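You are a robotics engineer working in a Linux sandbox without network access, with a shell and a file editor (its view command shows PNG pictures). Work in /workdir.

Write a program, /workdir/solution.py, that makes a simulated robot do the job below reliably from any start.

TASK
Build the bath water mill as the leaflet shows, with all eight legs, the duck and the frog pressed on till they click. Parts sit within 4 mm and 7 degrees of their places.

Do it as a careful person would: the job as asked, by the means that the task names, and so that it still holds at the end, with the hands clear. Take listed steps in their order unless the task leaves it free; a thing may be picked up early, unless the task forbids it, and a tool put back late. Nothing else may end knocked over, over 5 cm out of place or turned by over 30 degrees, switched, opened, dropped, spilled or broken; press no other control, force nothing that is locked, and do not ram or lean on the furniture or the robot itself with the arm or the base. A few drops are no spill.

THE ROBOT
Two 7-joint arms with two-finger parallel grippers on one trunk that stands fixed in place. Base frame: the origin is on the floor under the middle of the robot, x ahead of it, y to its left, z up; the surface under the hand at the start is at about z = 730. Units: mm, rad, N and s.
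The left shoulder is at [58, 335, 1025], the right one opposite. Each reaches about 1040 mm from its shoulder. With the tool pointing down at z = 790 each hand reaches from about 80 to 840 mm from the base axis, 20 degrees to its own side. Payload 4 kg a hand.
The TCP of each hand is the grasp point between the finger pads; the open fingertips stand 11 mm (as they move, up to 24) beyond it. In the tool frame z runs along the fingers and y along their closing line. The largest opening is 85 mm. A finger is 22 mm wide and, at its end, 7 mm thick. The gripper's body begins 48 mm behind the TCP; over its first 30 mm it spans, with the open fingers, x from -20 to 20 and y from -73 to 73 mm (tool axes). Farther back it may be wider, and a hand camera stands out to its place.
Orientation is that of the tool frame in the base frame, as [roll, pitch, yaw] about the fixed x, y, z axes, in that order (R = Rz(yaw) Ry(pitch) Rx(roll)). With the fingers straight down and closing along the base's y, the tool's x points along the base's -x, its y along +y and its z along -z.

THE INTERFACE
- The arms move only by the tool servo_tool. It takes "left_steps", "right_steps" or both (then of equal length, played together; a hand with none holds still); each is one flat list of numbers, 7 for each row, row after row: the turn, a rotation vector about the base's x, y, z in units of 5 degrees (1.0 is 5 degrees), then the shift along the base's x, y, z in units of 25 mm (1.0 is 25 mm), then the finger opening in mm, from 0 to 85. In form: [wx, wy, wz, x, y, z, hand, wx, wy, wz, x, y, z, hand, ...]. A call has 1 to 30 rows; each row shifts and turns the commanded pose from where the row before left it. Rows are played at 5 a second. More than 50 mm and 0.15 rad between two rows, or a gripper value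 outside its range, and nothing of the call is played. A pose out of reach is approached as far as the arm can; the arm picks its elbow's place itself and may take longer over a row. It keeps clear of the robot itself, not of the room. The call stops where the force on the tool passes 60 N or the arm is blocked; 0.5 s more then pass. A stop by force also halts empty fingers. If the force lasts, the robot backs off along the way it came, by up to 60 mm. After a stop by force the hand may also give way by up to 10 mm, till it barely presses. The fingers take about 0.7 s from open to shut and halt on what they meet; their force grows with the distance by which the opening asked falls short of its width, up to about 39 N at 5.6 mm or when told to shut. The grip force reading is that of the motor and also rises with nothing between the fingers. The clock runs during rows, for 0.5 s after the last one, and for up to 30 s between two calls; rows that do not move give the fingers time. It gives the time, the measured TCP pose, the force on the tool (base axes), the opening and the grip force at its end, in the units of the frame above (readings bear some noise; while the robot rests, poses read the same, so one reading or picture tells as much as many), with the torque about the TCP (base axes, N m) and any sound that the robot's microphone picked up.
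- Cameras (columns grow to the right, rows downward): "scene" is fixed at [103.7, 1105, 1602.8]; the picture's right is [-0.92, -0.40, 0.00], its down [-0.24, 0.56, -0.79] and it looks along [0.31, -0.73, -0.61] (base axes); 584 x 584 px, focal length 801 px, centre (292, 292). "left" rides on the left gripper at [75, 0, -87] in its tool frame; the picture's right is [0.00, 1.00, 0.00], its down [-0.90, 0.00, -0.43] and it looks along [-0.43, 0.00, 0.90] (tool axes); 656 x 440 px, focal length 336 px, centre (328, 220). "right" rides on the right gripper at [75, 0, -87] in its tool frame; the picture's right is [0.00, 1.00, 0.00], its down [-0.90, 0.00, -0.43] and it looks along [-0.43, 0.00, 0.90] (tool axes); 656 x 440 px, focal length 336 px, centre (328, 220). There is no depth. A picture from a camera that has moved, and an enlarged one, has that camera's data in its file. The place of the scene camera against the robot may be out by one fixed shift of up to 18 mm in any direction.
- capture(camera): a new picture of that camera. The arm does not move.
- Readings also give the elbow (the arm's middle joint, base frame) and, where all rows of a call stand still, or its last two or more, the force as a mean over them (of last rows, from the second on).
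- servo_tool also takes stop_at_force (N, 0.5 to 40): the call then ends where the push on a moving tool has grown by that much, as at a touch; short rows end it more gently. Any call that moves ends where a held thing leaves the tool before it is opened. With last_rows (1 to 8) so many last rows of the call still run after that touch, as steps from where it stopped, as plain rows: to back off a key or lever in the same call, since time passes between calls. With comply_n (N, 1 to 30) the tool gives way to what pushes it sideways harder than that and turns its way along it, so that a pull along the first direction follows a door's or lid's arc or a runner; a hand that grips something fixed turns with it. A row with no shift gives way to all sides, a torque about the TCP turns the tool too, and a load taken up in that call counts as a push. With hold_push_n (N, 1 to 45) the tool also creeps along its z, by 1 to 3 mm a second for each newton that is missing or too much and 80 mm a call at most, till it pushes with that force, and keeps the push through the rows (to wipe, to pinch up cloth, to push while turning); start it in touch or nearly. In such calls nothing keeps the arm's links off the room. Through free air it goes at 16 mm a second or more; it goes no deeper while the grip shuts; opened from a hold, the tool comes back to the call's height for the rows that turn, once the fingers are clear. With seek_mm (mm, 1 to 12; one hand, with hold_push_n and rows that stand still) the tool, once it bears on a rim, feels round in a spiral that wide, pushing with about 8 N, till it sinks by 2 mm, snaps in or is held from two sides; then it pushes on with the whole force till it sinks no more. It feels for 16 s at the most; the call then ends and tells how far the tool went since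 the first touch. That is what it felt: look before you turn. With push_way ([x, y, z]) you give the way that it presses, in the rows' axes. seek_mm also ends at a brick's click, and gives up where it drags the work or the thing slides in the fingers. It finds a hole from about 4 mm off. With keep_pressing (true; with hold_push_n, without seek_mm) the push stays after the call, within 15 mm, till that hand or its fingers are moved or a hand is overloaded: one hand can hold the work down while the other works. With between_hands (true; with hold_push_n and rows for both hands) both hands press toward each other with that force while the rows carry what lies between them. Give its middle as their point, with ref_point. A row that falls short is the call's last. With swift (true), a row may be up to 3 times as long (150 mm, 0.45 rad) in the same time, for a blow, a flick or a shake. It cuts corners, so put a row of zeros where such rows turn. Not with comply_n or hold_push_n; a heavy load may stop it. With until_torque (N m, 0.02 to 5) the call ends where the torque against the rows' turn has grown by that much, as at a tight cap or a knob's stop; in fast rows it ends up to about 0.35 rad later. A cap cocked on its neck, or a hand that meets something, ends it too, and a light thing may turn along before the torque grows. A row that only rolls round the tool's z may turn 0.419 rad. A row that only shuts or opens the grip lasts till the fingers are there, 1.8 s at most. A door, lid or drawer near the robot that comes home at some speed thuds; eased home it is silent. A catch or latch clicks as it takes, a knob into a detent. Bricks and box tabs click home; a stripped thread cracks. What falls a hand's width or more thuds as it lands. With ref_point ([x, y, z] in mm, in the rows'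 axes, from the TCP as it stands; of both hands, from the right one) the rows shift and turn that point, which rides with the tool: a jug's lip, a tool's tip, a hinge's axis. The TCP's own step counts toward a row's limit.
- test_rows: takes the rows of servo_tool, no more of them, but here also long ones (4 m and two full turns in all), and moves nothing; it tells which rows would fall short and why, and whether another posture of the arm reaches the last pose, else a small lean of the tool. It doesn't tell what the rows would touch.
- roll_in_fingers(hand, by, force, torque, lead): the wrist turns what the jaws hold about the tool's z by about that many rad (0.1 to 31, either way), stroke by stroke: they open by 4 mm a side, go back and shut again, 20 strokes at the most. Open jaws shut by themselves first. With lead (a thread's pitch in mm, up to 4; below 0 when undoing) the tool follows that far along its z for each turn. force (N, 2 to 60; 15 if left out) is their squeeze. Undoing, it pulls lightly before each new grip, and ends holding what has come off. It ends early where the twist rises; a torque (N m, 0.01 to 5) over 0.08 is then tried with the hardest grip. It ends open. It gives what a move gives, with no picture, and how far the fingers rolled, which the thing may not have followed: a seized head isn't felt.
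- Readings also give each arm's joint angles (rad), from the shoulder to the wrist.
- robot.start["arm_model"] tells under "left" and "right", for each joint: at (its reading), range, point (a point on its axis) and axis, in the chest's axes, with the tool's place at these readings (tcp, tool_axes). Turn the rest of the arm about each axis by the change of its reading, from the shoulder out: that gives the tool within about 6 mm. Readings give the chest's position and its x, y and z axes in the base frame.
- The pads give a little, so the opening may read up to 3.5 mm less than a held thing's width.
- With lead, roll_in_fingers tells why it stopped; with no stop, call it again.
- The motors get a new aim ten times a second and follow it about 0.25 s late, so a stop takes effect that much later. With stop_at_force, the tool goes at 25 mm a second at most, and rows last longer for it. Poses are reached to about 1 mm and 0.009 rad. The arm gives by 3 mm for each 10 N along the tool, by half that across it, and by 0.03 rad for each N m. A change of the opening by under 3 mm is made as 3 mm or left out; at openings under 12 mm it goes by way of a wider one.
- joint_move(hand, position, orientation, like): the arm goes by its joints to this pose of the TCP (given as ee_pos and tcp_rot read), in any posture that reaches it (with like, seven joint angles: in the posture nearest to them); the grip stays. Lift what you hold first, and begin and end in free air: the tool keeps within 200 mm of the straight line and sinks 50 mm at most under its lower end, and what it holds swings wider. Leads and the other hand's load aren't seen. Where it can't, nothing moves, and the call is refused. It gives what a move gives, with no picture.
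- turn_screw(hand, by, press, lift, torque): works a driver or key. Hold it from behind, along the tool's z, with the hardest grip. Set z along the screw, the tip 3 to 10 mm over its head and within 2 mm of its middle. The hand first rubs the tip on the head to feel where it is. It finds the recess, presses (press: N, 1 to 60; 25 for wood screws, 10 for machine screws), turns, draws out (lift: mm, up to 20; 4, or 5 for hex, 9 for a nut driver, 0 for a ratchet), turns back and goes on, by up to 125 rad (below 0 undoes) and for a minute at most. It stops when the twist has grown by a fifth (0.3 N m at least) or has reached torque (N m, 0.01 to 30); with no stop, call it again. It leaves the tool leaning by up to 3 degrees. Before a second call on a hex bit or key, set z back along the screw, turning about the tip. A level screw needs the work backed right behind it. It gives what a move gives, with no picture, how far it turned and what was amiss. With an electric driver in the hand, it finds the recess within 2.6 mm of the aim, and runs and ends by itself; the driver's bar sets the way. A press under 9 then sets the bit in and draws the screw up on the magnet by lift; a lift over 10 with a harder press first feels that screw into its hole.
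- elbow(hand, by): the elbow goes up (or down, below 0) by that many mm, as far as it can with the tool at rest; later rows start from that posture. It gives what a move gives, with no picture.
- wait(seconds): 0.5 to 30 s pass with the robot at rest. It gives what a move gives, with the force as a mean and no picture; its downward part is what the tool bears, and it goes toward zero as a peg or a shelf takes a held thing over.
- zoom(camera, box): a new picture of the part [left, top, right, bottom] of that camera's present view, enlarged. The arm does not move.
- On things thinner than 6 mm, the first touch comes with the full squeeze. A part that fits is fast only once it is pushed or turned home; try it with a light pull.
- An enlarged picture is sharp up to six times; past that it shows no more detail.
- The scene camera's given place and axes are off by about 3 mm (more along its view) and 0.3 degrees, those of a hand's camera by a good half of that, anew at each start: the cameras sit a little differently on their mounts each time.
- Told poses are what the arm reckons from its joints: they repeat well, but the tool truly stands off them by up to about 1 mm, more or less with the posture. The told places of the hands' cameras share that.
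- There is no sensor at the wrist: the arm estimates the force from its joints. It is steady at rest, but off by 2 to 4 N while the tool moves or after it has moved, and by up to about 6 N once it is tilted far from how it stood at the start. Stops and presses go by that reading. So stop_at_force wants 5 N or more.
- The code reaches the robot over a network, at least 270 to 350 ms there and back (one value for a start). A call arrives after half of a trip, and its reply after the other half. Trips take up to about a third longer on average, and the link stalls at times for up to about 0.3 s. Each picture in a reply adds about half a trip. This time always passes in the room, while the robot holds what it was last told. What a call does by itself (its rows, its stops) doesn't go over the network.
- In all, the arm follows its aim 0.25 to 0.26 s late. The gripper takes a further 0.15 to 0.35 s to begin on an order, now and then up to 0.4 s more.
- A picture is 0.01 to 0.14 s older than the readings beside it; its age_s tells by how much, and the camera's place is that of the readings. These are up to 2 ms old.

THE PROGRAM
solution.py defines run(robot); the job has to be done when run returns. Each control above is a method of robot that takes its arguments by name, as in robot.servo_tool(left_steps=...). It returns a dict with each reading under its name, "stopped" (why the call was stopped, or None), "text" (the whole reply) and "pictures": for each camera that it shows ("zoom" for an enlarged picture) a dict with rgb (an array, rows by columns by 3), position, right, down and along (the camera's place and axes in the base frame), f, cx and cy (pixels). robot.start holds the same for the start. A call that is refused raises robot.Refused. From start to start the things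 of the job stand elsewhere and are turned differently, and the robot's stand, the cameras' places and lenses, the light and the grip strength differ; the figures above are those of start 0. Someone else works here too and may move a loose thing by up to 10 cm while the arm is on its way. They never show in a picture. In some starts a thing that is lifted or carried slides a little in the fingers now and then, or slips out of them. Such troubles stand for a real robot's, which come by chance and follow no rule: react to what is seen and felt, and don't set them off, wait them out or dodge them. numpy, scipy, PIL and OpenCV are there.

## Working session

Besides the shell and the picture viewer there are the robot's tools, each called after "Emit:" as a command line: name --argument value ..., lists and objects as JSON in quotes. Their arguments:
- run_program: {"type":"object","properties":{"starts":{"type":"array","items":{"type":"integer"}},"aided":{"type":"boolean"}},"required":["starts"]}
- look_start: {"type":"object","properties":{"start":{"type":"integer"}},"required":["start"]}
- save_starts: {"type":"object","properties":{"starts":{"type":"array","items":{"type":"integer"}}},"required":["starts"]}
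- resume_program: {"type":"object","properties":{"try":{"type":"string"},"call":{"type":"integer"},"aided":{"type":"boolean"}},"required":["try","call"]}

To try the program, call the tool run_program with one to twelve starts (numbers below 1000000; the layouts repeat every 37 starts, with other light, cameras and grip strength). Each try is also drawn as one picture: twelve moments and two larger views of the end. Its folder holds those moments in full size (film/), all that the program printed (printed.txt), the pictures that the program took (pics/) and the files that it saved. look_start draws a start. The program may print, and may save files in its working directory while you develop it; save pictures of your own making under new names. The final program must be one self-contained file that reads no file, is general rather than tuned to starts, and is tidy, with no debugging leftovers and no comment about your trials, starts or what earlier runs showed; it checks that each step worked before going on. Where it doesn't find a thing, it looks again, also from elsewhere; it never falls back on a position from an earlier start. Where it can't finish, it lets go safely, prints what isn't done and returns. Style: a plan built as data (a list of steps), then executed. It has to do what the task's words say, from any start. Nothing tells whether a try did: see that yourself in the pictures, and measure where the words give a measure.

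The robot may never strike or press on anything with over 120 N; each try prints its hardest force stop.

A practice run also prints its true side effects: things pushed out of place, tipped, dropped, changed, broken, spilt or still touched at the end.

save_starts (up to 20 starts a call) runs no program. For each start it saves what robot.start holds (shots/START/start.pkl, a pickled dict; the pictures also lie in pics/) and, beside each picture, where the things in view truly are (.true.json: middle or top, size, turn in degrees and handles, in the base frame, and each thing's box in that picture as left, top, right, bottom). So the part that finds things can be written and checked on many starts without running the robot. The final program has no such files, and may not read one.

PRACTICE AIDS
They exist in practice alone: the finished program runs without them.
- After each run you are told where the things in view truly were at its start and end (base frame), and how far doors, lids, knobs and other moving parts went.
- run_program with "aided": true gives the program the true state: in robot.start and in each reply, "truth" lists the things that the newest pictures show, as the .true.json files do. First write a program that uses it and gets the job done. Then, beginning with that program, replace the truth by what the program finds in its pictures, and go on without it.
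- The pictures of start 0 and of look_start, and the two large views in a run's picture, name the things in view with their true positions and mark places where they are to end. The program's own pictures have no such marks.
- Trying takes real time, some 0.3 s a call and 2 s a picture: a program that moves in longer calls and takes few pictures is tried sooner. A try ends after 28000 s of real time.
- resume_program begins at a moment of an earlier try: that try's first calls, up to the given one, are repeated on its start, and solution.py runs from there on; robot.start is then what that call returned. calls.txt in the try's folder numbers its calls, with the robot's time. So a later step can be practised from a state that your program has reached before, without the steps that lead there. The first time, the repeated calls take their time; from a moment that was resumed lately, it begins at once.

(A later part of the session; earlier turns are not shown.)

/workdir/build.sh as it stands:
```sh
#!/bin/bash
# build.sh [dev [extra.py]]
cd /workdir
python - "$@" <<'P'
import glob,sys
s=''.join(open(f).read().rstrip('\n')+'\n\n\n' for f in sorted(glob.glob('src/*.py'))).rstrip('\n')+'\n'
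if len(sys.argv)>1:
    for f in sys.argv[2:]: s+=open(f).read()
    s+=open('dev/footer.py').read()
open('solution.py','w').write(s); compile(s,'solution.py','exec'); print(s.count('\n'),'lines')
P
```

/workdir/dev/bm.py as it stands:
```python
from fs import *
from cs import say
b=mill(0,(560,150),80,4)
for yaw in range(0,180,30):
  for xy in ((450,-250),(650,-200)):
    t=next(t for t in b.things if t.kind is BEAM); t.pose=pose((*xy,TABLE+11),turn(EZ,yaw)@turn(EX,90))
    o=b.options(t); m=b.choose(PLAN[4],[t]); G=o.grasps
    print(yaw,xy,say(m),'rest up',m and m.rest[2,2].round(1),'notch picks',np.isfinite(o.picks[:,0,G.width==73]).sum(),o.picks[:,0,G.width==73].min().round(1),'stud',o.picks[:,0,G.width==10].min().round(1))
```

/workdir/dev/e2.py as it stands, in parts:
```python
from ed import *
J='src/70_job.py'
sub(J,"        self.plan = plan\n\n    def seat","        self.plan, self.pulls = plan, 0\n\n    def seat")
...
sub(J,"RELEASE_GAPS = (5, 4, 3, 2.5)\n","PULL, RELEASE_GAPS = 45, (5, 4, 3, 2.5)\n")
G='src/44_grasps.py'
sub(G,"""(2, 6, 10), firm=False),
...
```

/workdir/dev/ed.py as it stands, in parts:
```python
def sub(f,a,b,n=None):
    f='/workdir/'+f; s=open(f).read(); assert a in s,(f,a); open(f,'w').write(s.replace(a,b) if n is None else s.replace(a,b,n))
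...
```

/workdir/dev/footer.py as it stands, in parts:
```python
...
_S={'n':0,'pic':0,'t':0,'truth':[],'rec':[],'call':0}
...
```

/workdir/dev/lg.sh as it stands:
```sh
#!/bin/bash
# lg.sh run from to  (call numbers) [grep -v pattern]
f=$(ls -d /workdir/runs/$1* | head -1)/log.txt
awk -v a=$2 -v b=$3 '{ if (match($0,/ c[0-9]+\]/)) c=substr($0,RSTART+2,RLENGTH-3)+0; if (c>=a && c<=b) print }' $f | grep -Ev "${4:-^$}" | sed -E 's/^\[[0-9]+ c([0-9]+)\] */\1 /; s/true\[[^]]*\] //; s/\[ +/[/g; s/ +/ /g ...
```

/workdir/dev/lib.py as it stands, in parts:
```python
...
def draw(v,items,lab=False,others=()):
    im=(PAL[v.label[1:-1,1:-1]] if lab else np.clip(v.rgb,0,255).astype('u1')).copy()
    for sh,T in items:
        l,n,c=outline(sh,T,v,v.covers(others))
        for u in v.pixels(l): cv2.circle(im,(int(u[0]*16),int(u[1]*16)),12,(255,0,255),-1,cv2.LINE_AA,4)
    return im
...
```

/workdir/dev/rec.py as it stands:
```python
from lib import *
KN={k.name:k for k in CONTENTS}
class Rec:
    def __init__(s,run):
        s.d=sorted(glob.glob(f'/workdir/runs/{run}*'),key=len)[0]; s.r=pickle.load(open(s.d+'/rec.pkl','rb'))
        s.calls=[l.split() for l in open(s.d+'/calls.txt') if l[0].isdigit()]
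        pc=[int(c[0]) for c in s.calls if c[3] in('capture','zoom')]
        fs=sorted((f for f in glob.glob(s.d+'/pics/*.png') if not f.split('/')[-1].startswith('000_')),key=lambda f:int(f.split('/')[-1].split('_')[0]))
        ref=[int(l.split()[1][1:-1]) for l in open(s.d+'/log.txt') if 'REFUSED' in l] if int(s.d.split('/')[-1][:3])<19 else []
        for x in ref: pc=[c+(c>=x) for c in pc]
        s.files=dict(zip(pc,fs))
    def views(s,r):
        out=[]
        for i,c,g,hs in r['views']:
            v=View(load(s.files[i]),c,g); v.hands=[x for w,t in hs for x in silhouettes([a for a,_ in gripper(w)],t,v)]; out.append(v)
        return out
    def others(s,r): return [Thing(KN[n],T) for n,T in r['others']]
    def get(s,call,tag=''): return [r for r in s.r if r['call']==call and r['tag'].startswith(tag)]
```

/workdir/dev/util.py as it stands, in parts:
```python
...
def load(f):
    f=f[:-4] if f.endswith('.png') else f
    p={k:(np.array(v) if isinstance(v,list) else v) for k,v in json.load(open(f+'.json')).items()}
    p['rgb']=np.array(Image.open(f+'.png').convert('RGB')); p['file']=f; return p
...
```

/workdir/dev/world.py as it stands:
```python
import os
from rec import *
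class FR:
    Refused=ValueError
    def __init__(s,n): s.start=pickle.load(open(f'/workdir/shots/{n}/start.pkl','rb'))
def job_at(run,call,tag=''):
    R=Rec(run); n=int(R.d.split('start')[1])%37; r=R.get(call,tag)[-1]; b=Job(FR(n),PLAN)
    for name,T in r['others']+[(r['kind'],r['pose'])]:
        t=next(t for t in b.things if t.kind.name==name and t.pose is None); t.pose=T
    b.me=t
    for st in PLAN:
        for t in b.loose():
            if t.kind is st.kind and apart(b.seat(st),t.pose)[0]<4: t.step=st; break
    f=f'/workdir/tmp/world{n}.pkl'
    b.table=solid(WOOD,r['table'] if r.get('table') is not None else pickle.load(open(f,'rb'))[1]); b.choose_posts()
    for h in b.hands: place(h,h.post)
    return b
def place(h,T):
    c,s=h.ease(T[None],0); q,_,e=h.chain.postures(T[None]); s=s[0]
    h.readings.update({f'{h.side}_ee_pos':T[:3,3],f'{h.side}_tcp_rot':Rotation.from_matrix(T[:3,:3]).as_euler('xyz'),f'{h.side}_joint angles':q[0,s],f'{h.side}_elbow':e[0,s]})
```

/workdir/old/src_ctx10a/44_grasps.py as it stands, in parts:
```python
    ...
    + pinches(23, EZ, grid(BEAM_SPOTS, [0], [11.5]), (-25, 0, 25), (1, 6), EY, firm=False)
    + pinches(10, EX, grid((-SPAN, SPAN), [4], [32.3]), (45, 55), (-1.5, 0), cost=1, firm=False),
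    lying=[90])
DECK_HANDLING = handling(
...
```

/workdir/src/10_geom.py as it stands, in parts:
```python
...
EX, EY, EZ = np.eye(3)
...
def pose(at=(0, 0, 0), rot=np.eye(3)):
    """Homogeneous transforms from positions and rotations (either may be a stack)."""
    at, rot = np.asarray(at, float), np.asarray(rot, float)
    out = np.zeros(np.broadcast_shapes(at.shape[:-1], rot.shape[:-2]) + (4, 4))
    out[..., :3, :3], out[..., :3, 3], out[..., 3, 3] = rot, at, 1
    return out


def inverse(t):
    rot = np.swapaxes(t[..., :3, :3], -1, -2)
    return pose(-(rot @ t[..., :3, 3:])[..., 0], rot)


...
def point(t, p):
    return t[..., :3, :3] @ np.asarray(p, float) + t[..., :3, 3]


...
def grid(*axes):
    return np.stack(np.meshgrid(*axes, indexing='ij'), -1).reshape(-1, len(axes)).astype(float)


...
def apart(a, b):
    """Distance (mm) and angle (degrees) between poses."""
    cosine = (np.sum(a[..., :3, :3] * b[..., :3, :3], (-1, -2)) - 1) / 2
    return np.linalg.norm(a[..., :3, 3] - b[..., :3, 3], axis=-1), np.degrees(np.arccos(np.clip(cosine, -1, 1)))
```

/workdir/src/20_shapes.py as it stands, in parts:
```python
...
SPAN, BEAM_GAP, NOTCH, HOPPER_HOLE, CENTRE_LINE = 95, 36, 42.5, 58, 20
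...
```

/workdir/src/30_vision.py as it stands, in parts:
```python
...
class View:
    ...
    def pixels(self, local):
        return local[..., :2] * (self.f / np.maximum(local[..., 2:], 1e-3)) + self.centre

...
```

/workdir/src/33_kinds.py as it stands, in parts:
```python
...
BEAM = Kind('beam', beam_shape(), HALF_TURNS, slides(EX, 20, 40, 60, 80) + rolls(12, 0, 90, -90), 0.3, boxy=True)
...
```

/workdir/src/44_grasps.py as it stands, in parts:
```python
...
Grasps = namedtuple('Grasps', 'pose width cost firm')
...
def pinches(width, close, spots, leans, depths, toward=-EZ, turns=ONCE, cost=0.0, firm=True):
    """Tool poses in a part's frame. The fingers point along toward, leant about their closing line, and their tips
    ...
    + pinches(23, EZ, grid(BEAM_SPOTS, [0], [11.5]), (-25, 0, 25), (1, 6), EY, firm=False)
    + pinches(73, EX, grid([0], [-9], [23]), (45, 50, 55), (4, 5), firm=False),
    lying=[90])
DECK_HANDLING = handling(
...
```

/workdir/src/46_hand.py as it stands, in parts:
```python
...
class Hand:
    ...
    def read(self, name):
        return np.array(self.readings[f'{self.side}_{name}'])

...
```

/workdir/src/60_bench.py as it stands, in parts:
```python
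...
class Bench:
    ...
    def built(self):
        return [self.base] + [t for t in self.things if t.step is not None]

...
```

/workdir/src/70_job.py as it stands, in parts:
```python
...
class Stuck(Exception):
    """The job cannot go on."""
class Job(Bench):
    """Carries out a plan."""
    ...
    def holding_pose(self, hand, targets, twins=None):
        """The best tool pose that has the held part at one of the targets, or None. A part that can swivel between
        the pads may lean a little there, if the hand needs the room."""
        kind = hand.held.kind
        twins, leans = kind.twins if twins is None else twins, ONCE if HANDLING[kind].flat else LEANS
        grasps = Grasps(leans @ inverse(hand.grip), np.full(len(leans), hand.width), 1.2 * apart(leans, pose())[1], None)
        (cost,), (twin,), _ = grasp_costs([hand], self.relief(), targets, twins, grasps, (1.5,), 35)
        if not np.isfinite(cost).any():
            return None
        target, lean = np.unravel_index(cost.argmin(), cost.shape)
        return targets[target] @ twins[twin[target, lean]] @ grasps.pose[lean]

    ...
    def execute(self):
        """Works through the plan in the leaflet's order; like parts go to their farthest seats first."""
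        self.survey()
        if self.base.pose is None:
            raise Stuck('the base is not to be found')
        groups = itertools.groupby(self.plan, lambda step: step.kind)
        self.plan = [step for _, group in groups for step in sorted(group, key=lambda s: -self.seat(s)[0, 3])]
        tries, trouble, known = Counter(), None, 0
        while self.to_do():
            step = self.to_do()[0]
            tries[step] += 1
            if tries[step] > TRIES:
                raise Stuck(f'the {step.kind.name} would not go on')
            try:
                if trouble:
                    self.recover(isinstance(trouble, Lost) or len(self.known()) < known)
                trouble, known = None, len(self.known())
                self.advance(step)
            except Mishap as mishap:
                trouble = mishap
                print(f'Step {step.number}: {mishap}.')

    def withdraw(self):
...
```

```bash
cd /workdir/dev; W=190 ./lg.sh 034_start1 0 254 'STOCK|inspect-refine (gre|red)' | head -60;  W=190 ./lg.sh 034_start2 0 254 'STOCK|inspect-refine (gre|red)' | head -20
```

```text
37 inspect-refine beam 0.81/431 mv=[0.7 0.1 -0.4] turn=2 z=[-0.01, 0.01, 1.0] d=[0.7 -2 0.4] tilt=0 yaw=-94.0
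37 inspect-refine beam 0.86/359 mv=[1 -0.2 -0.7] turn=1 z=[-0.01, 0.0, 1.0] d=[0.6 -2.3 0.2] tilt=0 yaw=-94.0
37 MOVE red leg: left beam at [668.6 252.7 755.2] z1.0 cost 2.4 w73 gap 2.5 tilt 46 lean 45 rest ([470.0, 483.0, 741.0], 0.0)
41 confirm 0.90/198 mv=[0 1.3 0 ] rot=[0.1 0.5 0.1] d=[0.6 -1 0.2] tilt=0 yaw=-94.0
47 shut 76.3 F [-2.1 3.1 1.6]
50 measure 0.85/210 mv=[0.1 -0.4 0 ] rot=[-0 -0.5 -0.2] d=[1.1 -0.6 0.4] tilt=0 yaw=-94.0
53 UNWIND left [-0.53, 0.53, -1.0, 1.95, 1.58, 0.54, -1.49] [641.8 251.5 994.6]
57 measure 0.40/176 mv=[0.1 -0.8 -1.4] rot=[0.4 -1.2 -0.3] d=[-0.1 -1.3 -2.1] tilt=91 yaw=0.0
59 ! left servo_tool touch row 15 [470.7 515.4 758.8] [-1 0.9 4 ]
59 let go at [470.7 515.4 758.8] F [-1 0.9 4 ] part [150.1 -530.4 10.2]
69 inspect-refine beam 0.81/486 mv=[-0 5.2 -1.4] turn=4 z=[-0.01, 1.0, -0.06] d=[-0.5 0.2 -0.8] tilt=90 yaw=1.0
69 MOVE red leg: left beam at [470.5 506.2 739.2] z-0.1 cost 2.5 w73 gap 2.5 tilt 44 lean 50 rest ([470.0, 500.0, 730.0], 1.0)
73 confirm 0.86/235 mv=[1.1 -1.7 0 ] rot=[2.1 -0.2 0.1] d=[0.6 -1.5 -0.8] tilt=90 yaw=1.0
73 confirm-refine beam 0.87/231 mv=[1.8 -1.6 0 ] turn=4 z=[-0.01, 1.0, -0.0] d=[1.3 -1.4 -0.8] tilt=90 yaw=1.0
79 shut 76.3 F [-1.6 1.9 2.8]
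82 measure 0.90/238 mv=[0.4 -0.1 0.1] rot=[-0.1 -0.2 -0.3] d=[0.8 -0.6 -0.3] tilt=90 yaw=1.0
86 measure 0.86/234 mv=[0.1 -0.7 1 ] rot=[0.5 0.1 -0.2] d=[0.8 -0.7 0.3] tilt=2 yaw=-149.0
88 ! left servo_tool touch row 15 [461 516 759.9] [-0.6 2.9 2.5]
88 let go at [461 516 759.9] F [-0.6 2.9 2.5] part [152.6 -546 0.4]
98 inspect-refine beam 0.86/480 mv=[-0.2 1.6 -1.2] turn=1 z=[-0.0, -0.0, 1.0] d=[-0 0.1 -0.2] tilt=0 yaw=-150.0
98 MOVE red leg: left beam at [470 501.1 746.8] z1.0 cost 3.3 w73 gap 2.5 tilt 45 lean 45 rest ([765.0, 359.0, 741.0], 0.0)
101 confirm 0.80/259 mv=[-0.3 1 0.4] rot=[0.9 0.4 -0.3] d=[-0.3 1.1 0.2] tilt=0 yaw=-150.0
101 confirm-refine beam 0.84/257 mv=[0 0.9 0.3] turn=0 z=[-0.0, -0.0, 1.0] d=[-0 1 0.1] tilt=0 yaw=-150.0
107 shut 76.3 F [-0.2 -1.2 -0.6]
110 measure 0.71/190 mv=[0.5 -0.9 0 ] rot=[-0.1 -0.2 -0.2] d=[-0.1 -0.7 0.2] tilt=0 yaw=-150.0
115 measure 0.88/231 mv=[-0.5 -0.3 0.2] rot=[-0.4 0.2 -0.1] d=[-0.1 0 0.6] tilt=91 yaw=-60.0
117 let go at [739 343.2 757.8] F [-1.7 0.9 2.7] part [-158.4 -444.8 11 ]
128 inspect-refine beam 0.87/526 mv=[0.9 0.6 0.2] turn=6 z=[-0.86, -0.5, 0.11] d=[0 -0.7 0.3] tilt=87 yaw=-60.0
128 MOVE red leg: left beam at [751 350.3 741.3] z0.1 cost 3.3 w73 gap 2.5 tilt 39 lean 45 rest ([690.0, 450.0, 730.0], 1.0)
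131 confirm 0.87/239 mv=[-0.1 -1 -0.1] rot=[1.3 -2.8 -0.4] d=[-0 -1.7 0.2] tilt=87 yaw=-60.0
131 confirm-refine beam 0.86/239 mv=[0 -1.1 -0 ] turn=3 z=[-0.87, -0.49, 0.05] d=[0 -1.8 0.3] tilt=87 yaw=-60.0
137 shut 0.0 F [0.5 0.6 -1 ]
Step 0: the fingers missed the beam
147 inspect-refine beam 0.80/231 mv=[0.2 0.6 -0.2] turn=0 z=[-0.01, 0.0, 1.0] d=[0.9 -1.4 0.2] tilt=0 yaw=-94.0
147 MOVE red leg: right beam at [603.9 257.6 755.2] z1.0 cost 2.4 w73 gap 2.5 tilt 46 lean 45 rest ([460.0, -503.0, 741.0], 0.0)
156 confirm 0.78/208 mv=[1.1 0.4 0.1] rot=[-0.3 -2.3 -0.3] d=[2 -1 0.3] tilt=0 yaw=-94.0
156 confirm-refine beam 0.80/211 mv=[1 0.6 0 ] turn=2 z=[-0.04, 0.01, 1.0] d=[1.9 -0.8 0.2] tilt=0 yaw=-94.0
161 ! right servo_tool stopped in row 1 (right hand): the held thing left the tool; the comma [586.3 261.4 770.2] [0.9 -0.2 2.2]
162 shut 0.0 F [1.2 -0.5 1.2]
Step 0: the fingers missed the beam
177 inspect-refine beam 0.81/540 mv=[19.8 -30.4 2.4] turn=9 z=[-0.01, -0.0, 1.0] d=[0.8 -0.4 2.7] tilt=0 yaw=-86.0
177 MOVE red leg: right beam at [624.8 227.6 757.7] z1.0 cost 2.3 w73 gap 2.5 tilt 45 lean 45 rest ([460.0, -503.0, 741.0], 0.0)
185 confirm 0.92/191 mv=[1.2 -0.1 -0.1] rot=[-0.5 0.3 -0.3] d=[2 -0.5 2.6] tilt=0 yaw=-86.0
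191 shut 0.0 F [-1.5 0.6 3.6]
Step 0: the fingers missed the beam
205 inspect-refine beam 0.86/567 mv=[16.9 -3.9 0.5] turn=0 z=[-0.01, 0.0, 1.0] d=[-0.1 -0.5 3.1] tilt=0 yaw=-86.0
205 MOVE red leg: right beam at [642.9 223.5 758.1] z1.0 cost 2.3 w73 gap 2.5 tilt 45 lean 45 rest ([767.0, 130.0, 741.0], 0.0)
212 confirm 0.90/232 mv=[-1.8 -0 -1 ] rot=[0 -0.4 -0 ] d=[-1.9 -0.5 2.1] tilt=0 yaw=-86.0
218 shut 0.0 F [1.7 -0.3 2.2]
Step 0: the fingers missed the beam
233 inspect-refine beam 0.79/616 mv=[16.2 1.8 -0.9] turn=1 z=[-0.01, -0.01, 1.0] d=[0.3 -0.7 1.2] tilt=0 yaw=-87.0
233 MOVE red leg: right beam at [657.3 225.3 756.2] z1.0 cost 2.3 w73 gap 2.5 tilt 46 lean 45 rest ([460.0, -503.0, 741.0], 0.0)
240 confirm 0.88/201 mv=[1.2 -0.2 0 ] rot=[-0.3 0.3 -0.1] d=[1.6 -0.9 1.2] tilt=0 yaw=-87.0
246 shut 0.0 F [1.5 0.1 4.5]
Step 0: the fingers missed the beam
Not done: step 2, the red leg.
Not done: step 2, the red leg.
Not done: step 2, the red leg.
Not done: step 2, the red leg.
Not done: step 3, the beam.
36 inspect-refine beam 0.85/367 mv=[-0.2 0.8 -1.1] turn=1 z=[-0.0, 0.0, 1.0] d=[0.4 0.5 0.5] tilt=0 yaw=92.0
36 inspect-refine beam 0.85/255 mv=[-0.6 0.4 -0.6] turn=1 z=[0.01, 0.0, 1.0] d=[0.3 0.5 0.5] tilt=0 yaw=-83.0
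36 MOVE red leg: left beam at [627.3 340.5 755.5] z1.0 cost 2.5 w73 gap 2.5 tilt 45 lean 45 rest ([630.0, 557.0, 741.0], 0.0)
43 confirm 0.80/164 mv=[-0.1 0.1 -0 ] rot=[-0.1 -1.2 -0 ] d=[0.3 0.6 0.5] tilt=0 yaw=-83.0
43 confirm-refine beam 0.81/164 mv=[-0 0.1 -0 ] turn=1 z=[-0.02, 0.0, 1.0] d=[0.3 0.7 0.5] tilt=0 yaw=-83.0
48 ! left servo_tool stopped in row 1 (left hand): the held thing left the tool; the comman [609.2 337.5 768.8] [2.3 0.6 -1.4]
49 shut 0.0 F [3.2 2.1 -1.9]
Step 0: the fingers missed the beam
60 inspect-refine beam 0.87/352 mv=[-0.3 -0.8 -0.1] turn=1 z=[-0.02, 0.0, 1.0] d=[0.1 -0.3 0.5] tilt=0 yaw=92.0
60 inspect-refine beam 0.91/487 mv=[17.3 0.7 0.3] turn=6 z=[-0.01, -0.0, 1.0] d=[0.6 0.3 0.8] tilt=0 yaw=-89.0
60 MOVE red leg: left beam at [644.6 341.3 755.8] z1.0 cost 2.6 w73 gap 2.5 tilt 45 lean 45 rest ([630.0, 557.0, 741.0], 0.0)
67 confirm 0.92/108 mv=[-0.1 -0.3 -0.2] rot=[0.1 -0.3 0.3] d=[0.6 -0 0.6] tilt=0 yaw=-89.0
73 shut 0.0 F [1.3 -1 -3 ]
Step 0: the fingers missed the beam
83 inspect-refine beam 0.51/385 mv=[1.1 0.6 0.6] turn=1 z=[-0.01, 0.0, 1.0] d=[0.2 0.3 1 ] tilt=0 yaw=91.0
83 inspect-refine beam 0.80/328 mv=[17.3 18.3 0.7] turn=1 z=[-0.0, 0.0, 1.0] d=[-0.1 0.3 1.3] tilt=0 yaw=-89.0
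83 MOVE red leg: left beam at [661.9 359.3 756.3] z1.0 cost 2.4 w73 gap 2.5 tilt 45 lean 45 rest ([630.0, 557.0, 741.0], 0.0)
90 confirm 0.70/123 mv=[0.2 0 -0 ] rot=[-0.1 -0.5 -0 ] d=[0.1 0.3 1.3] tilt=0 yaw=-89.0
90 confirm-refine beam 0.75/123 mv=[0.2 -0.1 -0 ] turn=1 z=[-0.01, 0.0, 1.0] d=[0.1 0.2 1.3] tilt=0 yaw=-89.0
96 shut 0.0 F [1 -0.4 0.9]
```

```bash
cd /workdir/dev; python - <<'E'
from rec import *
R=Rec('034_start1'); ims=[]
for c in (69,73,82,131):
    r=R.get(c)[0]; v=R.views(r)[0]; u=v.pixels(point(inverse(v.camera),point(r['pose'],(NOTCH,0,17))))
    im=draw(v,[(BEAM.shape,r['pose'])]); raw=np.clip(v.rgb,0,255).astype('u1')
    for x in (raw,im): ims.append(cv2.resize(cv2.getRectSubPix(x,(100,80),tuple(map(float,u))),None,fx=3.6,fy=3.6,interpolation=cv2.INTER_CUBIC))
cv2.imwrite('/workdir/tmp/a.png',np.vstack([np.hstack(ims[0::2]),np.hstack(ims[1::2])])[...,::-1])
E
```

```text
(no output)
```

View /workdir/tmp/a.png

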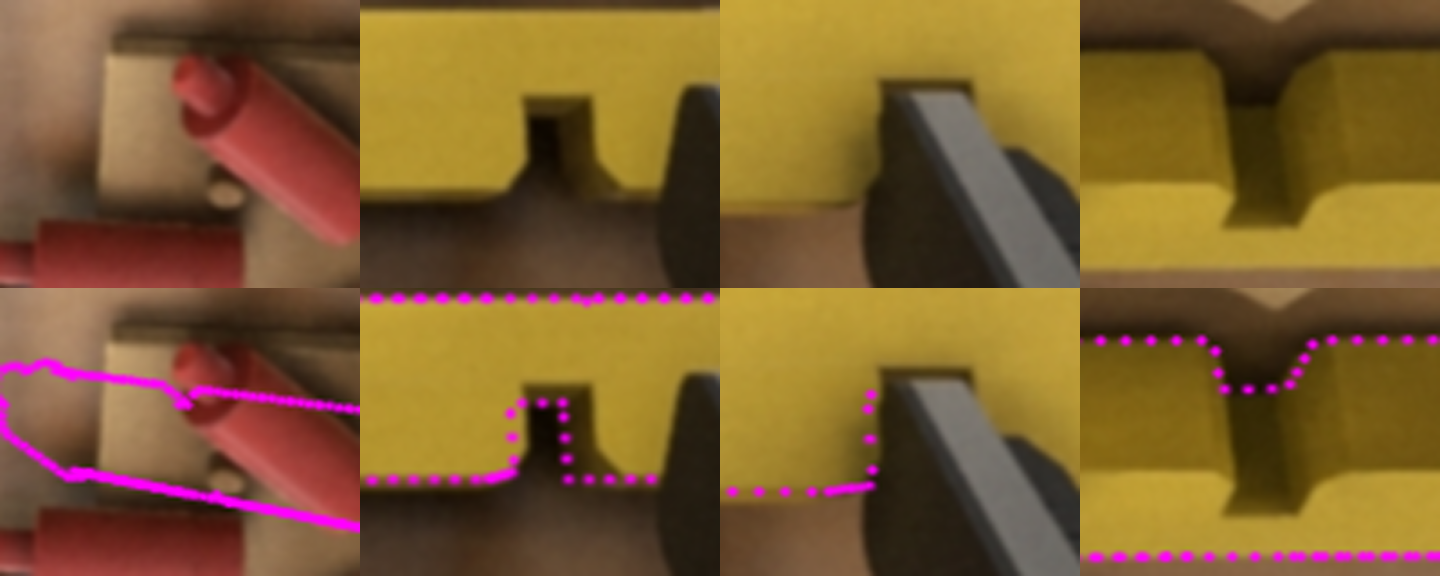

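```bash
cd /workdir; cp old/src_ctx10a/20_shapes.py old/src_ctx10a/42_relief.py src/; cd dev; python - <<'E'
from ed import *
sub('src/44_grasps.py',"""    + pinches(73, EX, grid([0], [-9], [23]), (45, 50, 55), (4, 5), firm=False),
""","""    + pinches(10, EX, grid((-SPAN, SPAN), [4], [32.3]), (45, 55), (-1.5, 0), cost=1, firm=False),
""")
f='src/70_job.py'
sub(f,"""                trouble = mishap
""","""                trouble = mishap
                tries[step] += 2 * isinstance(mishap, Lost)
""")
sub(f,"""        grasps = Grasps(leans @ inverse(hand.grip), np.full(len(leans), hand.width), 1.2 * apart(leans, pose())[1], None)
""","""        degrees = apart(leans, pose())[1]
        grasps = Grasps(leans @ inverse(hand.grip), np.full(len(leans), hand.width), 1.2 * degrees, None)
""")
E
python bm.py | head -4; cat resume.py; for s in 70 27 73; do python -c "
import pickle;print(sorted(pickle.load(open('/workdir/runs/033_start$s/states.pkl','rb')))[-32:])"; grep -n "DROP" ../runs/033_start$s/log.txt | tail -1; done
```

```text
# resume.py RUN CALL [extra code] -> tmp/r.py
from world import *
import base64
run,call=sys.argv[1],int(sys.argv[2]); R=Rec(run)
if os.path.exists(R.d+'/states.pkl'):
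    S=pickle.load(open(R.d+'/states.pkl','rb')); print(list(S)) if call not in S else 0; st=S[call]
else:
    r=[r for r in R.r if r['call']>=call and r['kind']][0]; b=job_at(run,r['call'],r['tag'])
    for h in b.hands: h.gain=wood_gain([load(f) for f in sorted(glob.glob(R.d+f'/pics/0[0-9][0-9]_{h.side}.png'))[1:10]])
    st=dict(things=[(t.pose,t.step and PLAN.index(t.step),bool(t.step and t.step.clicks)) for t in b.things],table=b.table.corners,
      hands=[dict(mount=h.mount,gain=h.gain,post=h.post,post_bones=h.post_bones,bias=None,lens=dict(f=h.lens['f'],cx=h.lens['cx'],cy=h.lens['cy'],rgb=np.zeros((440,656,0)))) for h in b.hands],
      start={k:v for k,v in b.hands[0].readings.items() if k in('arm_model','chest position','chest axes')})
st['call']=call
open('/workdir/tmp/r.py','w').write(f"RESUME={base64.b64encode(pickle.dumps(st))!r}\n"+'\n'.join(sys.argv[3:])+'\n')
print(sum(k is not None for _,k,_ in st['things']),'built')
[28, 136, 184, 231, 268, 312, 349, 415, 490, 541, 592, 643, 694, 745, 796, 847, 898, 949, 1000, 1051, 1102, 1153, 1204, 1255, 1306, 1357, 1408, 1459, 1510, 1561]
111:[1021 c445] DROP beam 0.48 [561.3  71.9 856.2] local [ 10.5  -7.6 126.3]
[300, 338, 393, 430, 568, 609, 655, 693, 739, 847, 892, 928, 965, 1002, 1037, 1072, 1109, 1146, 1184, 1219, 1265, 1310, 1355, 1400, 1445, 1490, 1535, 1580, 1625, 1670, 1715, 1760]
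158:[864 c453] DROP green leg 0.81 [518.2 127.5 875.3] local [128.2  43.9 145.6]
[990, 1034, 1078, 1115, 1155, 1256, 1295, 1327, 1382, 1417, 1483, 1505, 1529, 1553, 1577, 1626, 1673, 1720, 1766, 1813, 1860, 1906, 1953, 2000, 2046, 2093, 2140, 2186, 2233, 2280, 2326, 2373]
424:[3021 c1436] DROP duck 0.56 [628.5 165.4 918.6] local [ -77.7 -101.2  188.8]Traceback (most recent call last):
  File "/workdir/dev/bm.py", line 8, in <module>
    print(yaw,xy,say(m),'rest up',m and m.rest[2,2].round(1),'notch picks',np.isfinite(o.picks[:,0,G.width==73]).sum(),o.picks[:,0,G.width==73].min().round(1),'stud',o.picks[:,0,G.width==10].min().round(1))
                                                                                                                       ~~~~~~~~~~~~~~~~~~~~~~~~~~~~^^
    return umr_minimum(a, axis, None, out, keepdims, initial, where)
ValueError: zero-size array to reduction operation minimum which has no identity
```

```bash
cd /workdir/dev; cat > ../tmp/upto.py <<'E'
_adv0=Job.advance
def _a0(s,st):
    _S['moves']=_S.get('moves',0)+1
    if len(s.built())-1>=UPTO or _S['moves']>MOVES: raise Stuck('enough')
    return _adv0(s,st)
Job.advance=_a0
E
python resume.py 033_start70 490 'UPTO=6;MOVES=10'; cd ..; ./build.sh dev tmp/r.py tmp/upto.py
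```

```text
5 built
2234 lines
```

Emit:
resume_program --try "033_start70" --call 490 --aided true

```text
start 70: the program ran to its end; ended at 1498 s after 188 calls; force stops 0; side effects: none; picture: runs/035_start70/film.png
truly, at the start (base frame, mm): water mill base middle [550.0, 80.0, 744.0], turned -6.0 degrees; yellow notched beam middle [545.0, 355.0, 755.0], turned 82.0 degrees; yellow notched beam middle [625.0, 370.0, 755.0], turned -90.0 degrees; orange paddle wheel middle [502.0, -121.0, 773.0], turned -42.0 degrees; pink paddle wheel middle [534.0, -226.0, 774.0], turned -87.0 degrees; white mill deck middle [637.0, -195.0, 764.0], turned -87.0 degrees; blue mill hopper middle [374.0, -111.0, 764.0], turned 120.0 degrees; blue mill hopper middle [382.0, -220.0, 764.0], turned 179.0 degrees; red mill leg middle [421.0, 462.0, 748.0], turned -59.0 degrees; green mill leg middle [487.0, 554.0, 740.0], turned -80.0 degrees; red mill leg middle [421.0, 335.0, 748.0], turned 3.0 degrees; green mill leg middle [567.0, 518.0, 740.0], turned -31.0 degrees; red mill leg middle [458.0, 414.0, 748.0], turned 57.0 degrees; green mill leg middle [503.0, 373.0, 748.0], turned 44.0 degrees; red mill leg middle [404.0, 223.0, 742.0], turned -171.0 degrees; green mill leg middle [380.0, 295.0, 740.0], turned 58.0 degrees
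truly, at the end (base frame, mm): water mill base middle [551.0, 80.0, 744.0], turned -6.0 degrees; yellow notched beam middle [549.0, 65.0, 814.0], turned 174.0 degrees; yellow notched beam middle [556.0, 137.0, 814.0], turned -6.0 degrees; orange paddle wheel middle [502.0, -121.0, 773.0], turned -42.0 degrees; pink paddle wheel middle [534.0, -226.0, 774.0], turned -87.0 degrees; white mill deck middle [637.0, -195.0, 764.0], turned -87.0 degrees; blue mill hopper middle [374.0, -111.0, 764.0], turned 120.0 degrees; blue mill hopper middle [382.0, -220.0, 764.0], turned 179.0 degrees; red mill leg middle [462.0, 146.0, 777.0], turned 55.0 degrees; green mill leg middle [487.0, 554.0, 740.0], turned -80.0 degrees; red mill leg middle [454.0, 74.0, 777.0], turned -51.0 degrees; green mill leg middle [567.0, 518.0, 740.0], turned -31.0 degrees; red mill leg middle [643.0, 55.0, 777.0], turned 61.0 degrees; green mill leg middle [503.0, 373.0, 748.0], turned 44.0 degrees; red mill leg middle [651.0, 127.0, 777.0], turned 150.0 degrees; green mill leg middle [380.0, 295.0, 740.0], turned 58.0 degrees
2 done; Stopped: enough. [1498 c678] END real 190
```

```bash
cd /workdir/dev; grep -E "MOVE|DONE|Step|DOUBT" ../runs/035_start70/log.txt | cut -c1-170; python resume.py 033_start27 1219 'UPTO=12;MOVES=6'; cd ..; ./build.sh dev tmp/r.py tmp/upto.py
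```

```text
[1148 c497] MOVE beam: left beam at [556.5 136.7 813.4] z1.0 cost 3.0 w18 gap 10.0 tilt 0 lean 0 rest ([600.0, 280.0, 738.0], 1.0)
[1197 c526] MOVE beam: right beam at [570.9 105.6 757.3] z0.0 cost 11.7 w23 gap 10.0 tilt 2 lean 90 rest ([559.0, -455.0, 741.0], 0.0)
[1287 c566] MOVE beam: left beam at [600.5 280.2 755.7] z1.0 cost 0.0 w18 gap 10.0 tilt 0 lean 0 rest None
[1344 c598] DONE beam local [-0.2 56.7 66.5] err [0.7 1.9] todo 12 cpu 13 real 104
[1362 c607] MOVE beam: right beam at [ 550.8 -469.6  739.8] z-0.0 cost 7.6 w10 gap 7.0 tilt 37 lean 55 rest ([650.0, -410.0, 730.0], 1.0)
[1433 c639] MOVE beam: right beam at [ 650.4 -408.9  747. ] z1.0 cost 0.0 w18 gap 10.0 tilt 0 lean 0 rest None
[1489 c675] DONE beam local [  0.3 -16.4  66.5] err [0.5 0.4] todo 11 cpu 22 real 188
11 built
2234 lines
```

Emit:
resume_program --try "033_start27" --call 1219 --aided true

```text
start 27: the program ran to its end; ended at 2734 s after 111 calls; force stops 0; side effects: none; picture: runs/036_start27/film.png
truly, at the start (base frame, mm): water mill base middle [569.0, -12.0, 744.0], turned 85.0 degrees; yellow notched beam middle [565.0, 263.0, 755.0], turned -92.0 degrees; yellow notched beam middle [630.0, 261.0, 755.0], turned -92.0 degrees; orange paddle wheel middle [587.0, -229.0, 774.0], turned -92.0 degrees; pink paddle wheel middle [584.0, -336.0, 774.0], turned -92.0 degrees; white mill deck middle [690.0, -314.0, 764.0], turned -92.0 degrees; blue mill hopper middle [413.0, -178.0, 756.0], turned 107.0 degrees; blue mill hopper middle [462.0, -308.0, 766.0], turned -92.0 degrees; red mill leg middle [639.0, 446.0, 741.0], turned 34.0 degrees; green mill leg middle [385.0, 292.0, 742.0], turned -114.0 degrees; red mill leg middle [516.0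, 263.0, 749.0], turned -74.0 degrees; green mill leg middle [462.0, 348.0, 749.0], turned 2.0 degrees; red mill leg middle [399.0, 439.0, 740.0], turned 82.0 degrees; green mill leg middle [447.0, 474.0, 741.0], turned -45.0 degrees; red mill leg middle [387.0, 137.0, 740.0], turned -64.0 degrees; green mill leg middle [434.0, 118.0, 744.0], turned -143.0 degrees
truly, at the end (base frame, mm): water mill base middle [531.0, -7.0, 744.0], turned 77.0 degrees; yellow notched beam middle [477.0, 5.0, 813.0], turned 77.0 degrees; yellow notched beam middle [547.0, -11.0, 814.0], turned 77.0 degrees; orange paddle wheel middle [502.0, -45.0, 812.0], turned -103.0 degrees; pink paddle wheel middle [521.0, 39.0, 812.0], turned -103.0 degrees; white mill deck middle [690.0, -314.0, 764.0], turned -92.0 degrees; blue mill hopper middle [530.0, 312.0, 764.0], turned -123.0 degrees; blue mill hopper middle [462.0, -308.0, 766.0], turned -92.0 degrees; red mill leg middle [568.0, 82.0, 777.0], turned 169.0 degrees; green mill leg middle [456.0, -88.0, 851.0], turned 92.0 degrees; red mill leg middle [526.0, -103.0, 777.0], turned -174.0 degrees; green mill leg middle [526.0, -104.0, 851.0], turned -80.0 degrees; red mill leg middle [498.0, 98.0, 777.0], turned 80.0 degrees; green mill leg middle [568.0, 82.0, 851.0], turned 164.0 degrees; red mill leg middle [456.0, -87.0, 777.0], turned 112.0 degrees; green mill leg middle [498.0, 98.0, 851.0], turned 92.0 degrees
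1 done; Stopped: enough. [2734 c1330] END real 116
```

```bash
cd /workdir; cp -r src old/src_ctx10b; ./build.sh dev; cat > dev/ck.py <<'E'
import sys,glob,re
for d in sorted(glob.glob(f'/workdir/runs/{sys.argv[1]}_start*')):
    try: L=open(d+'/log.txt').read().split('\n')
    except FileNotFoundError: L=open(d+'/printed.txt').read().split('\n')
    E=[float(x) for l in L if 'DONE' in l for x in re.findall(r'err \[ *([\d.]+)',l)]
    print(d.split('/')[-1],'moves',sum('MOVE' in l for l in L),'doubt',sum('DOUBT' in l for l in L),'slid',sum('SLID' in l for l in L),'seek',sum('seek_mm' in l for l in L),'unw',sum('UNWIND' in l for l in L),'maxerr',max(E,default=0))
E
```

```text
2226 lines
```

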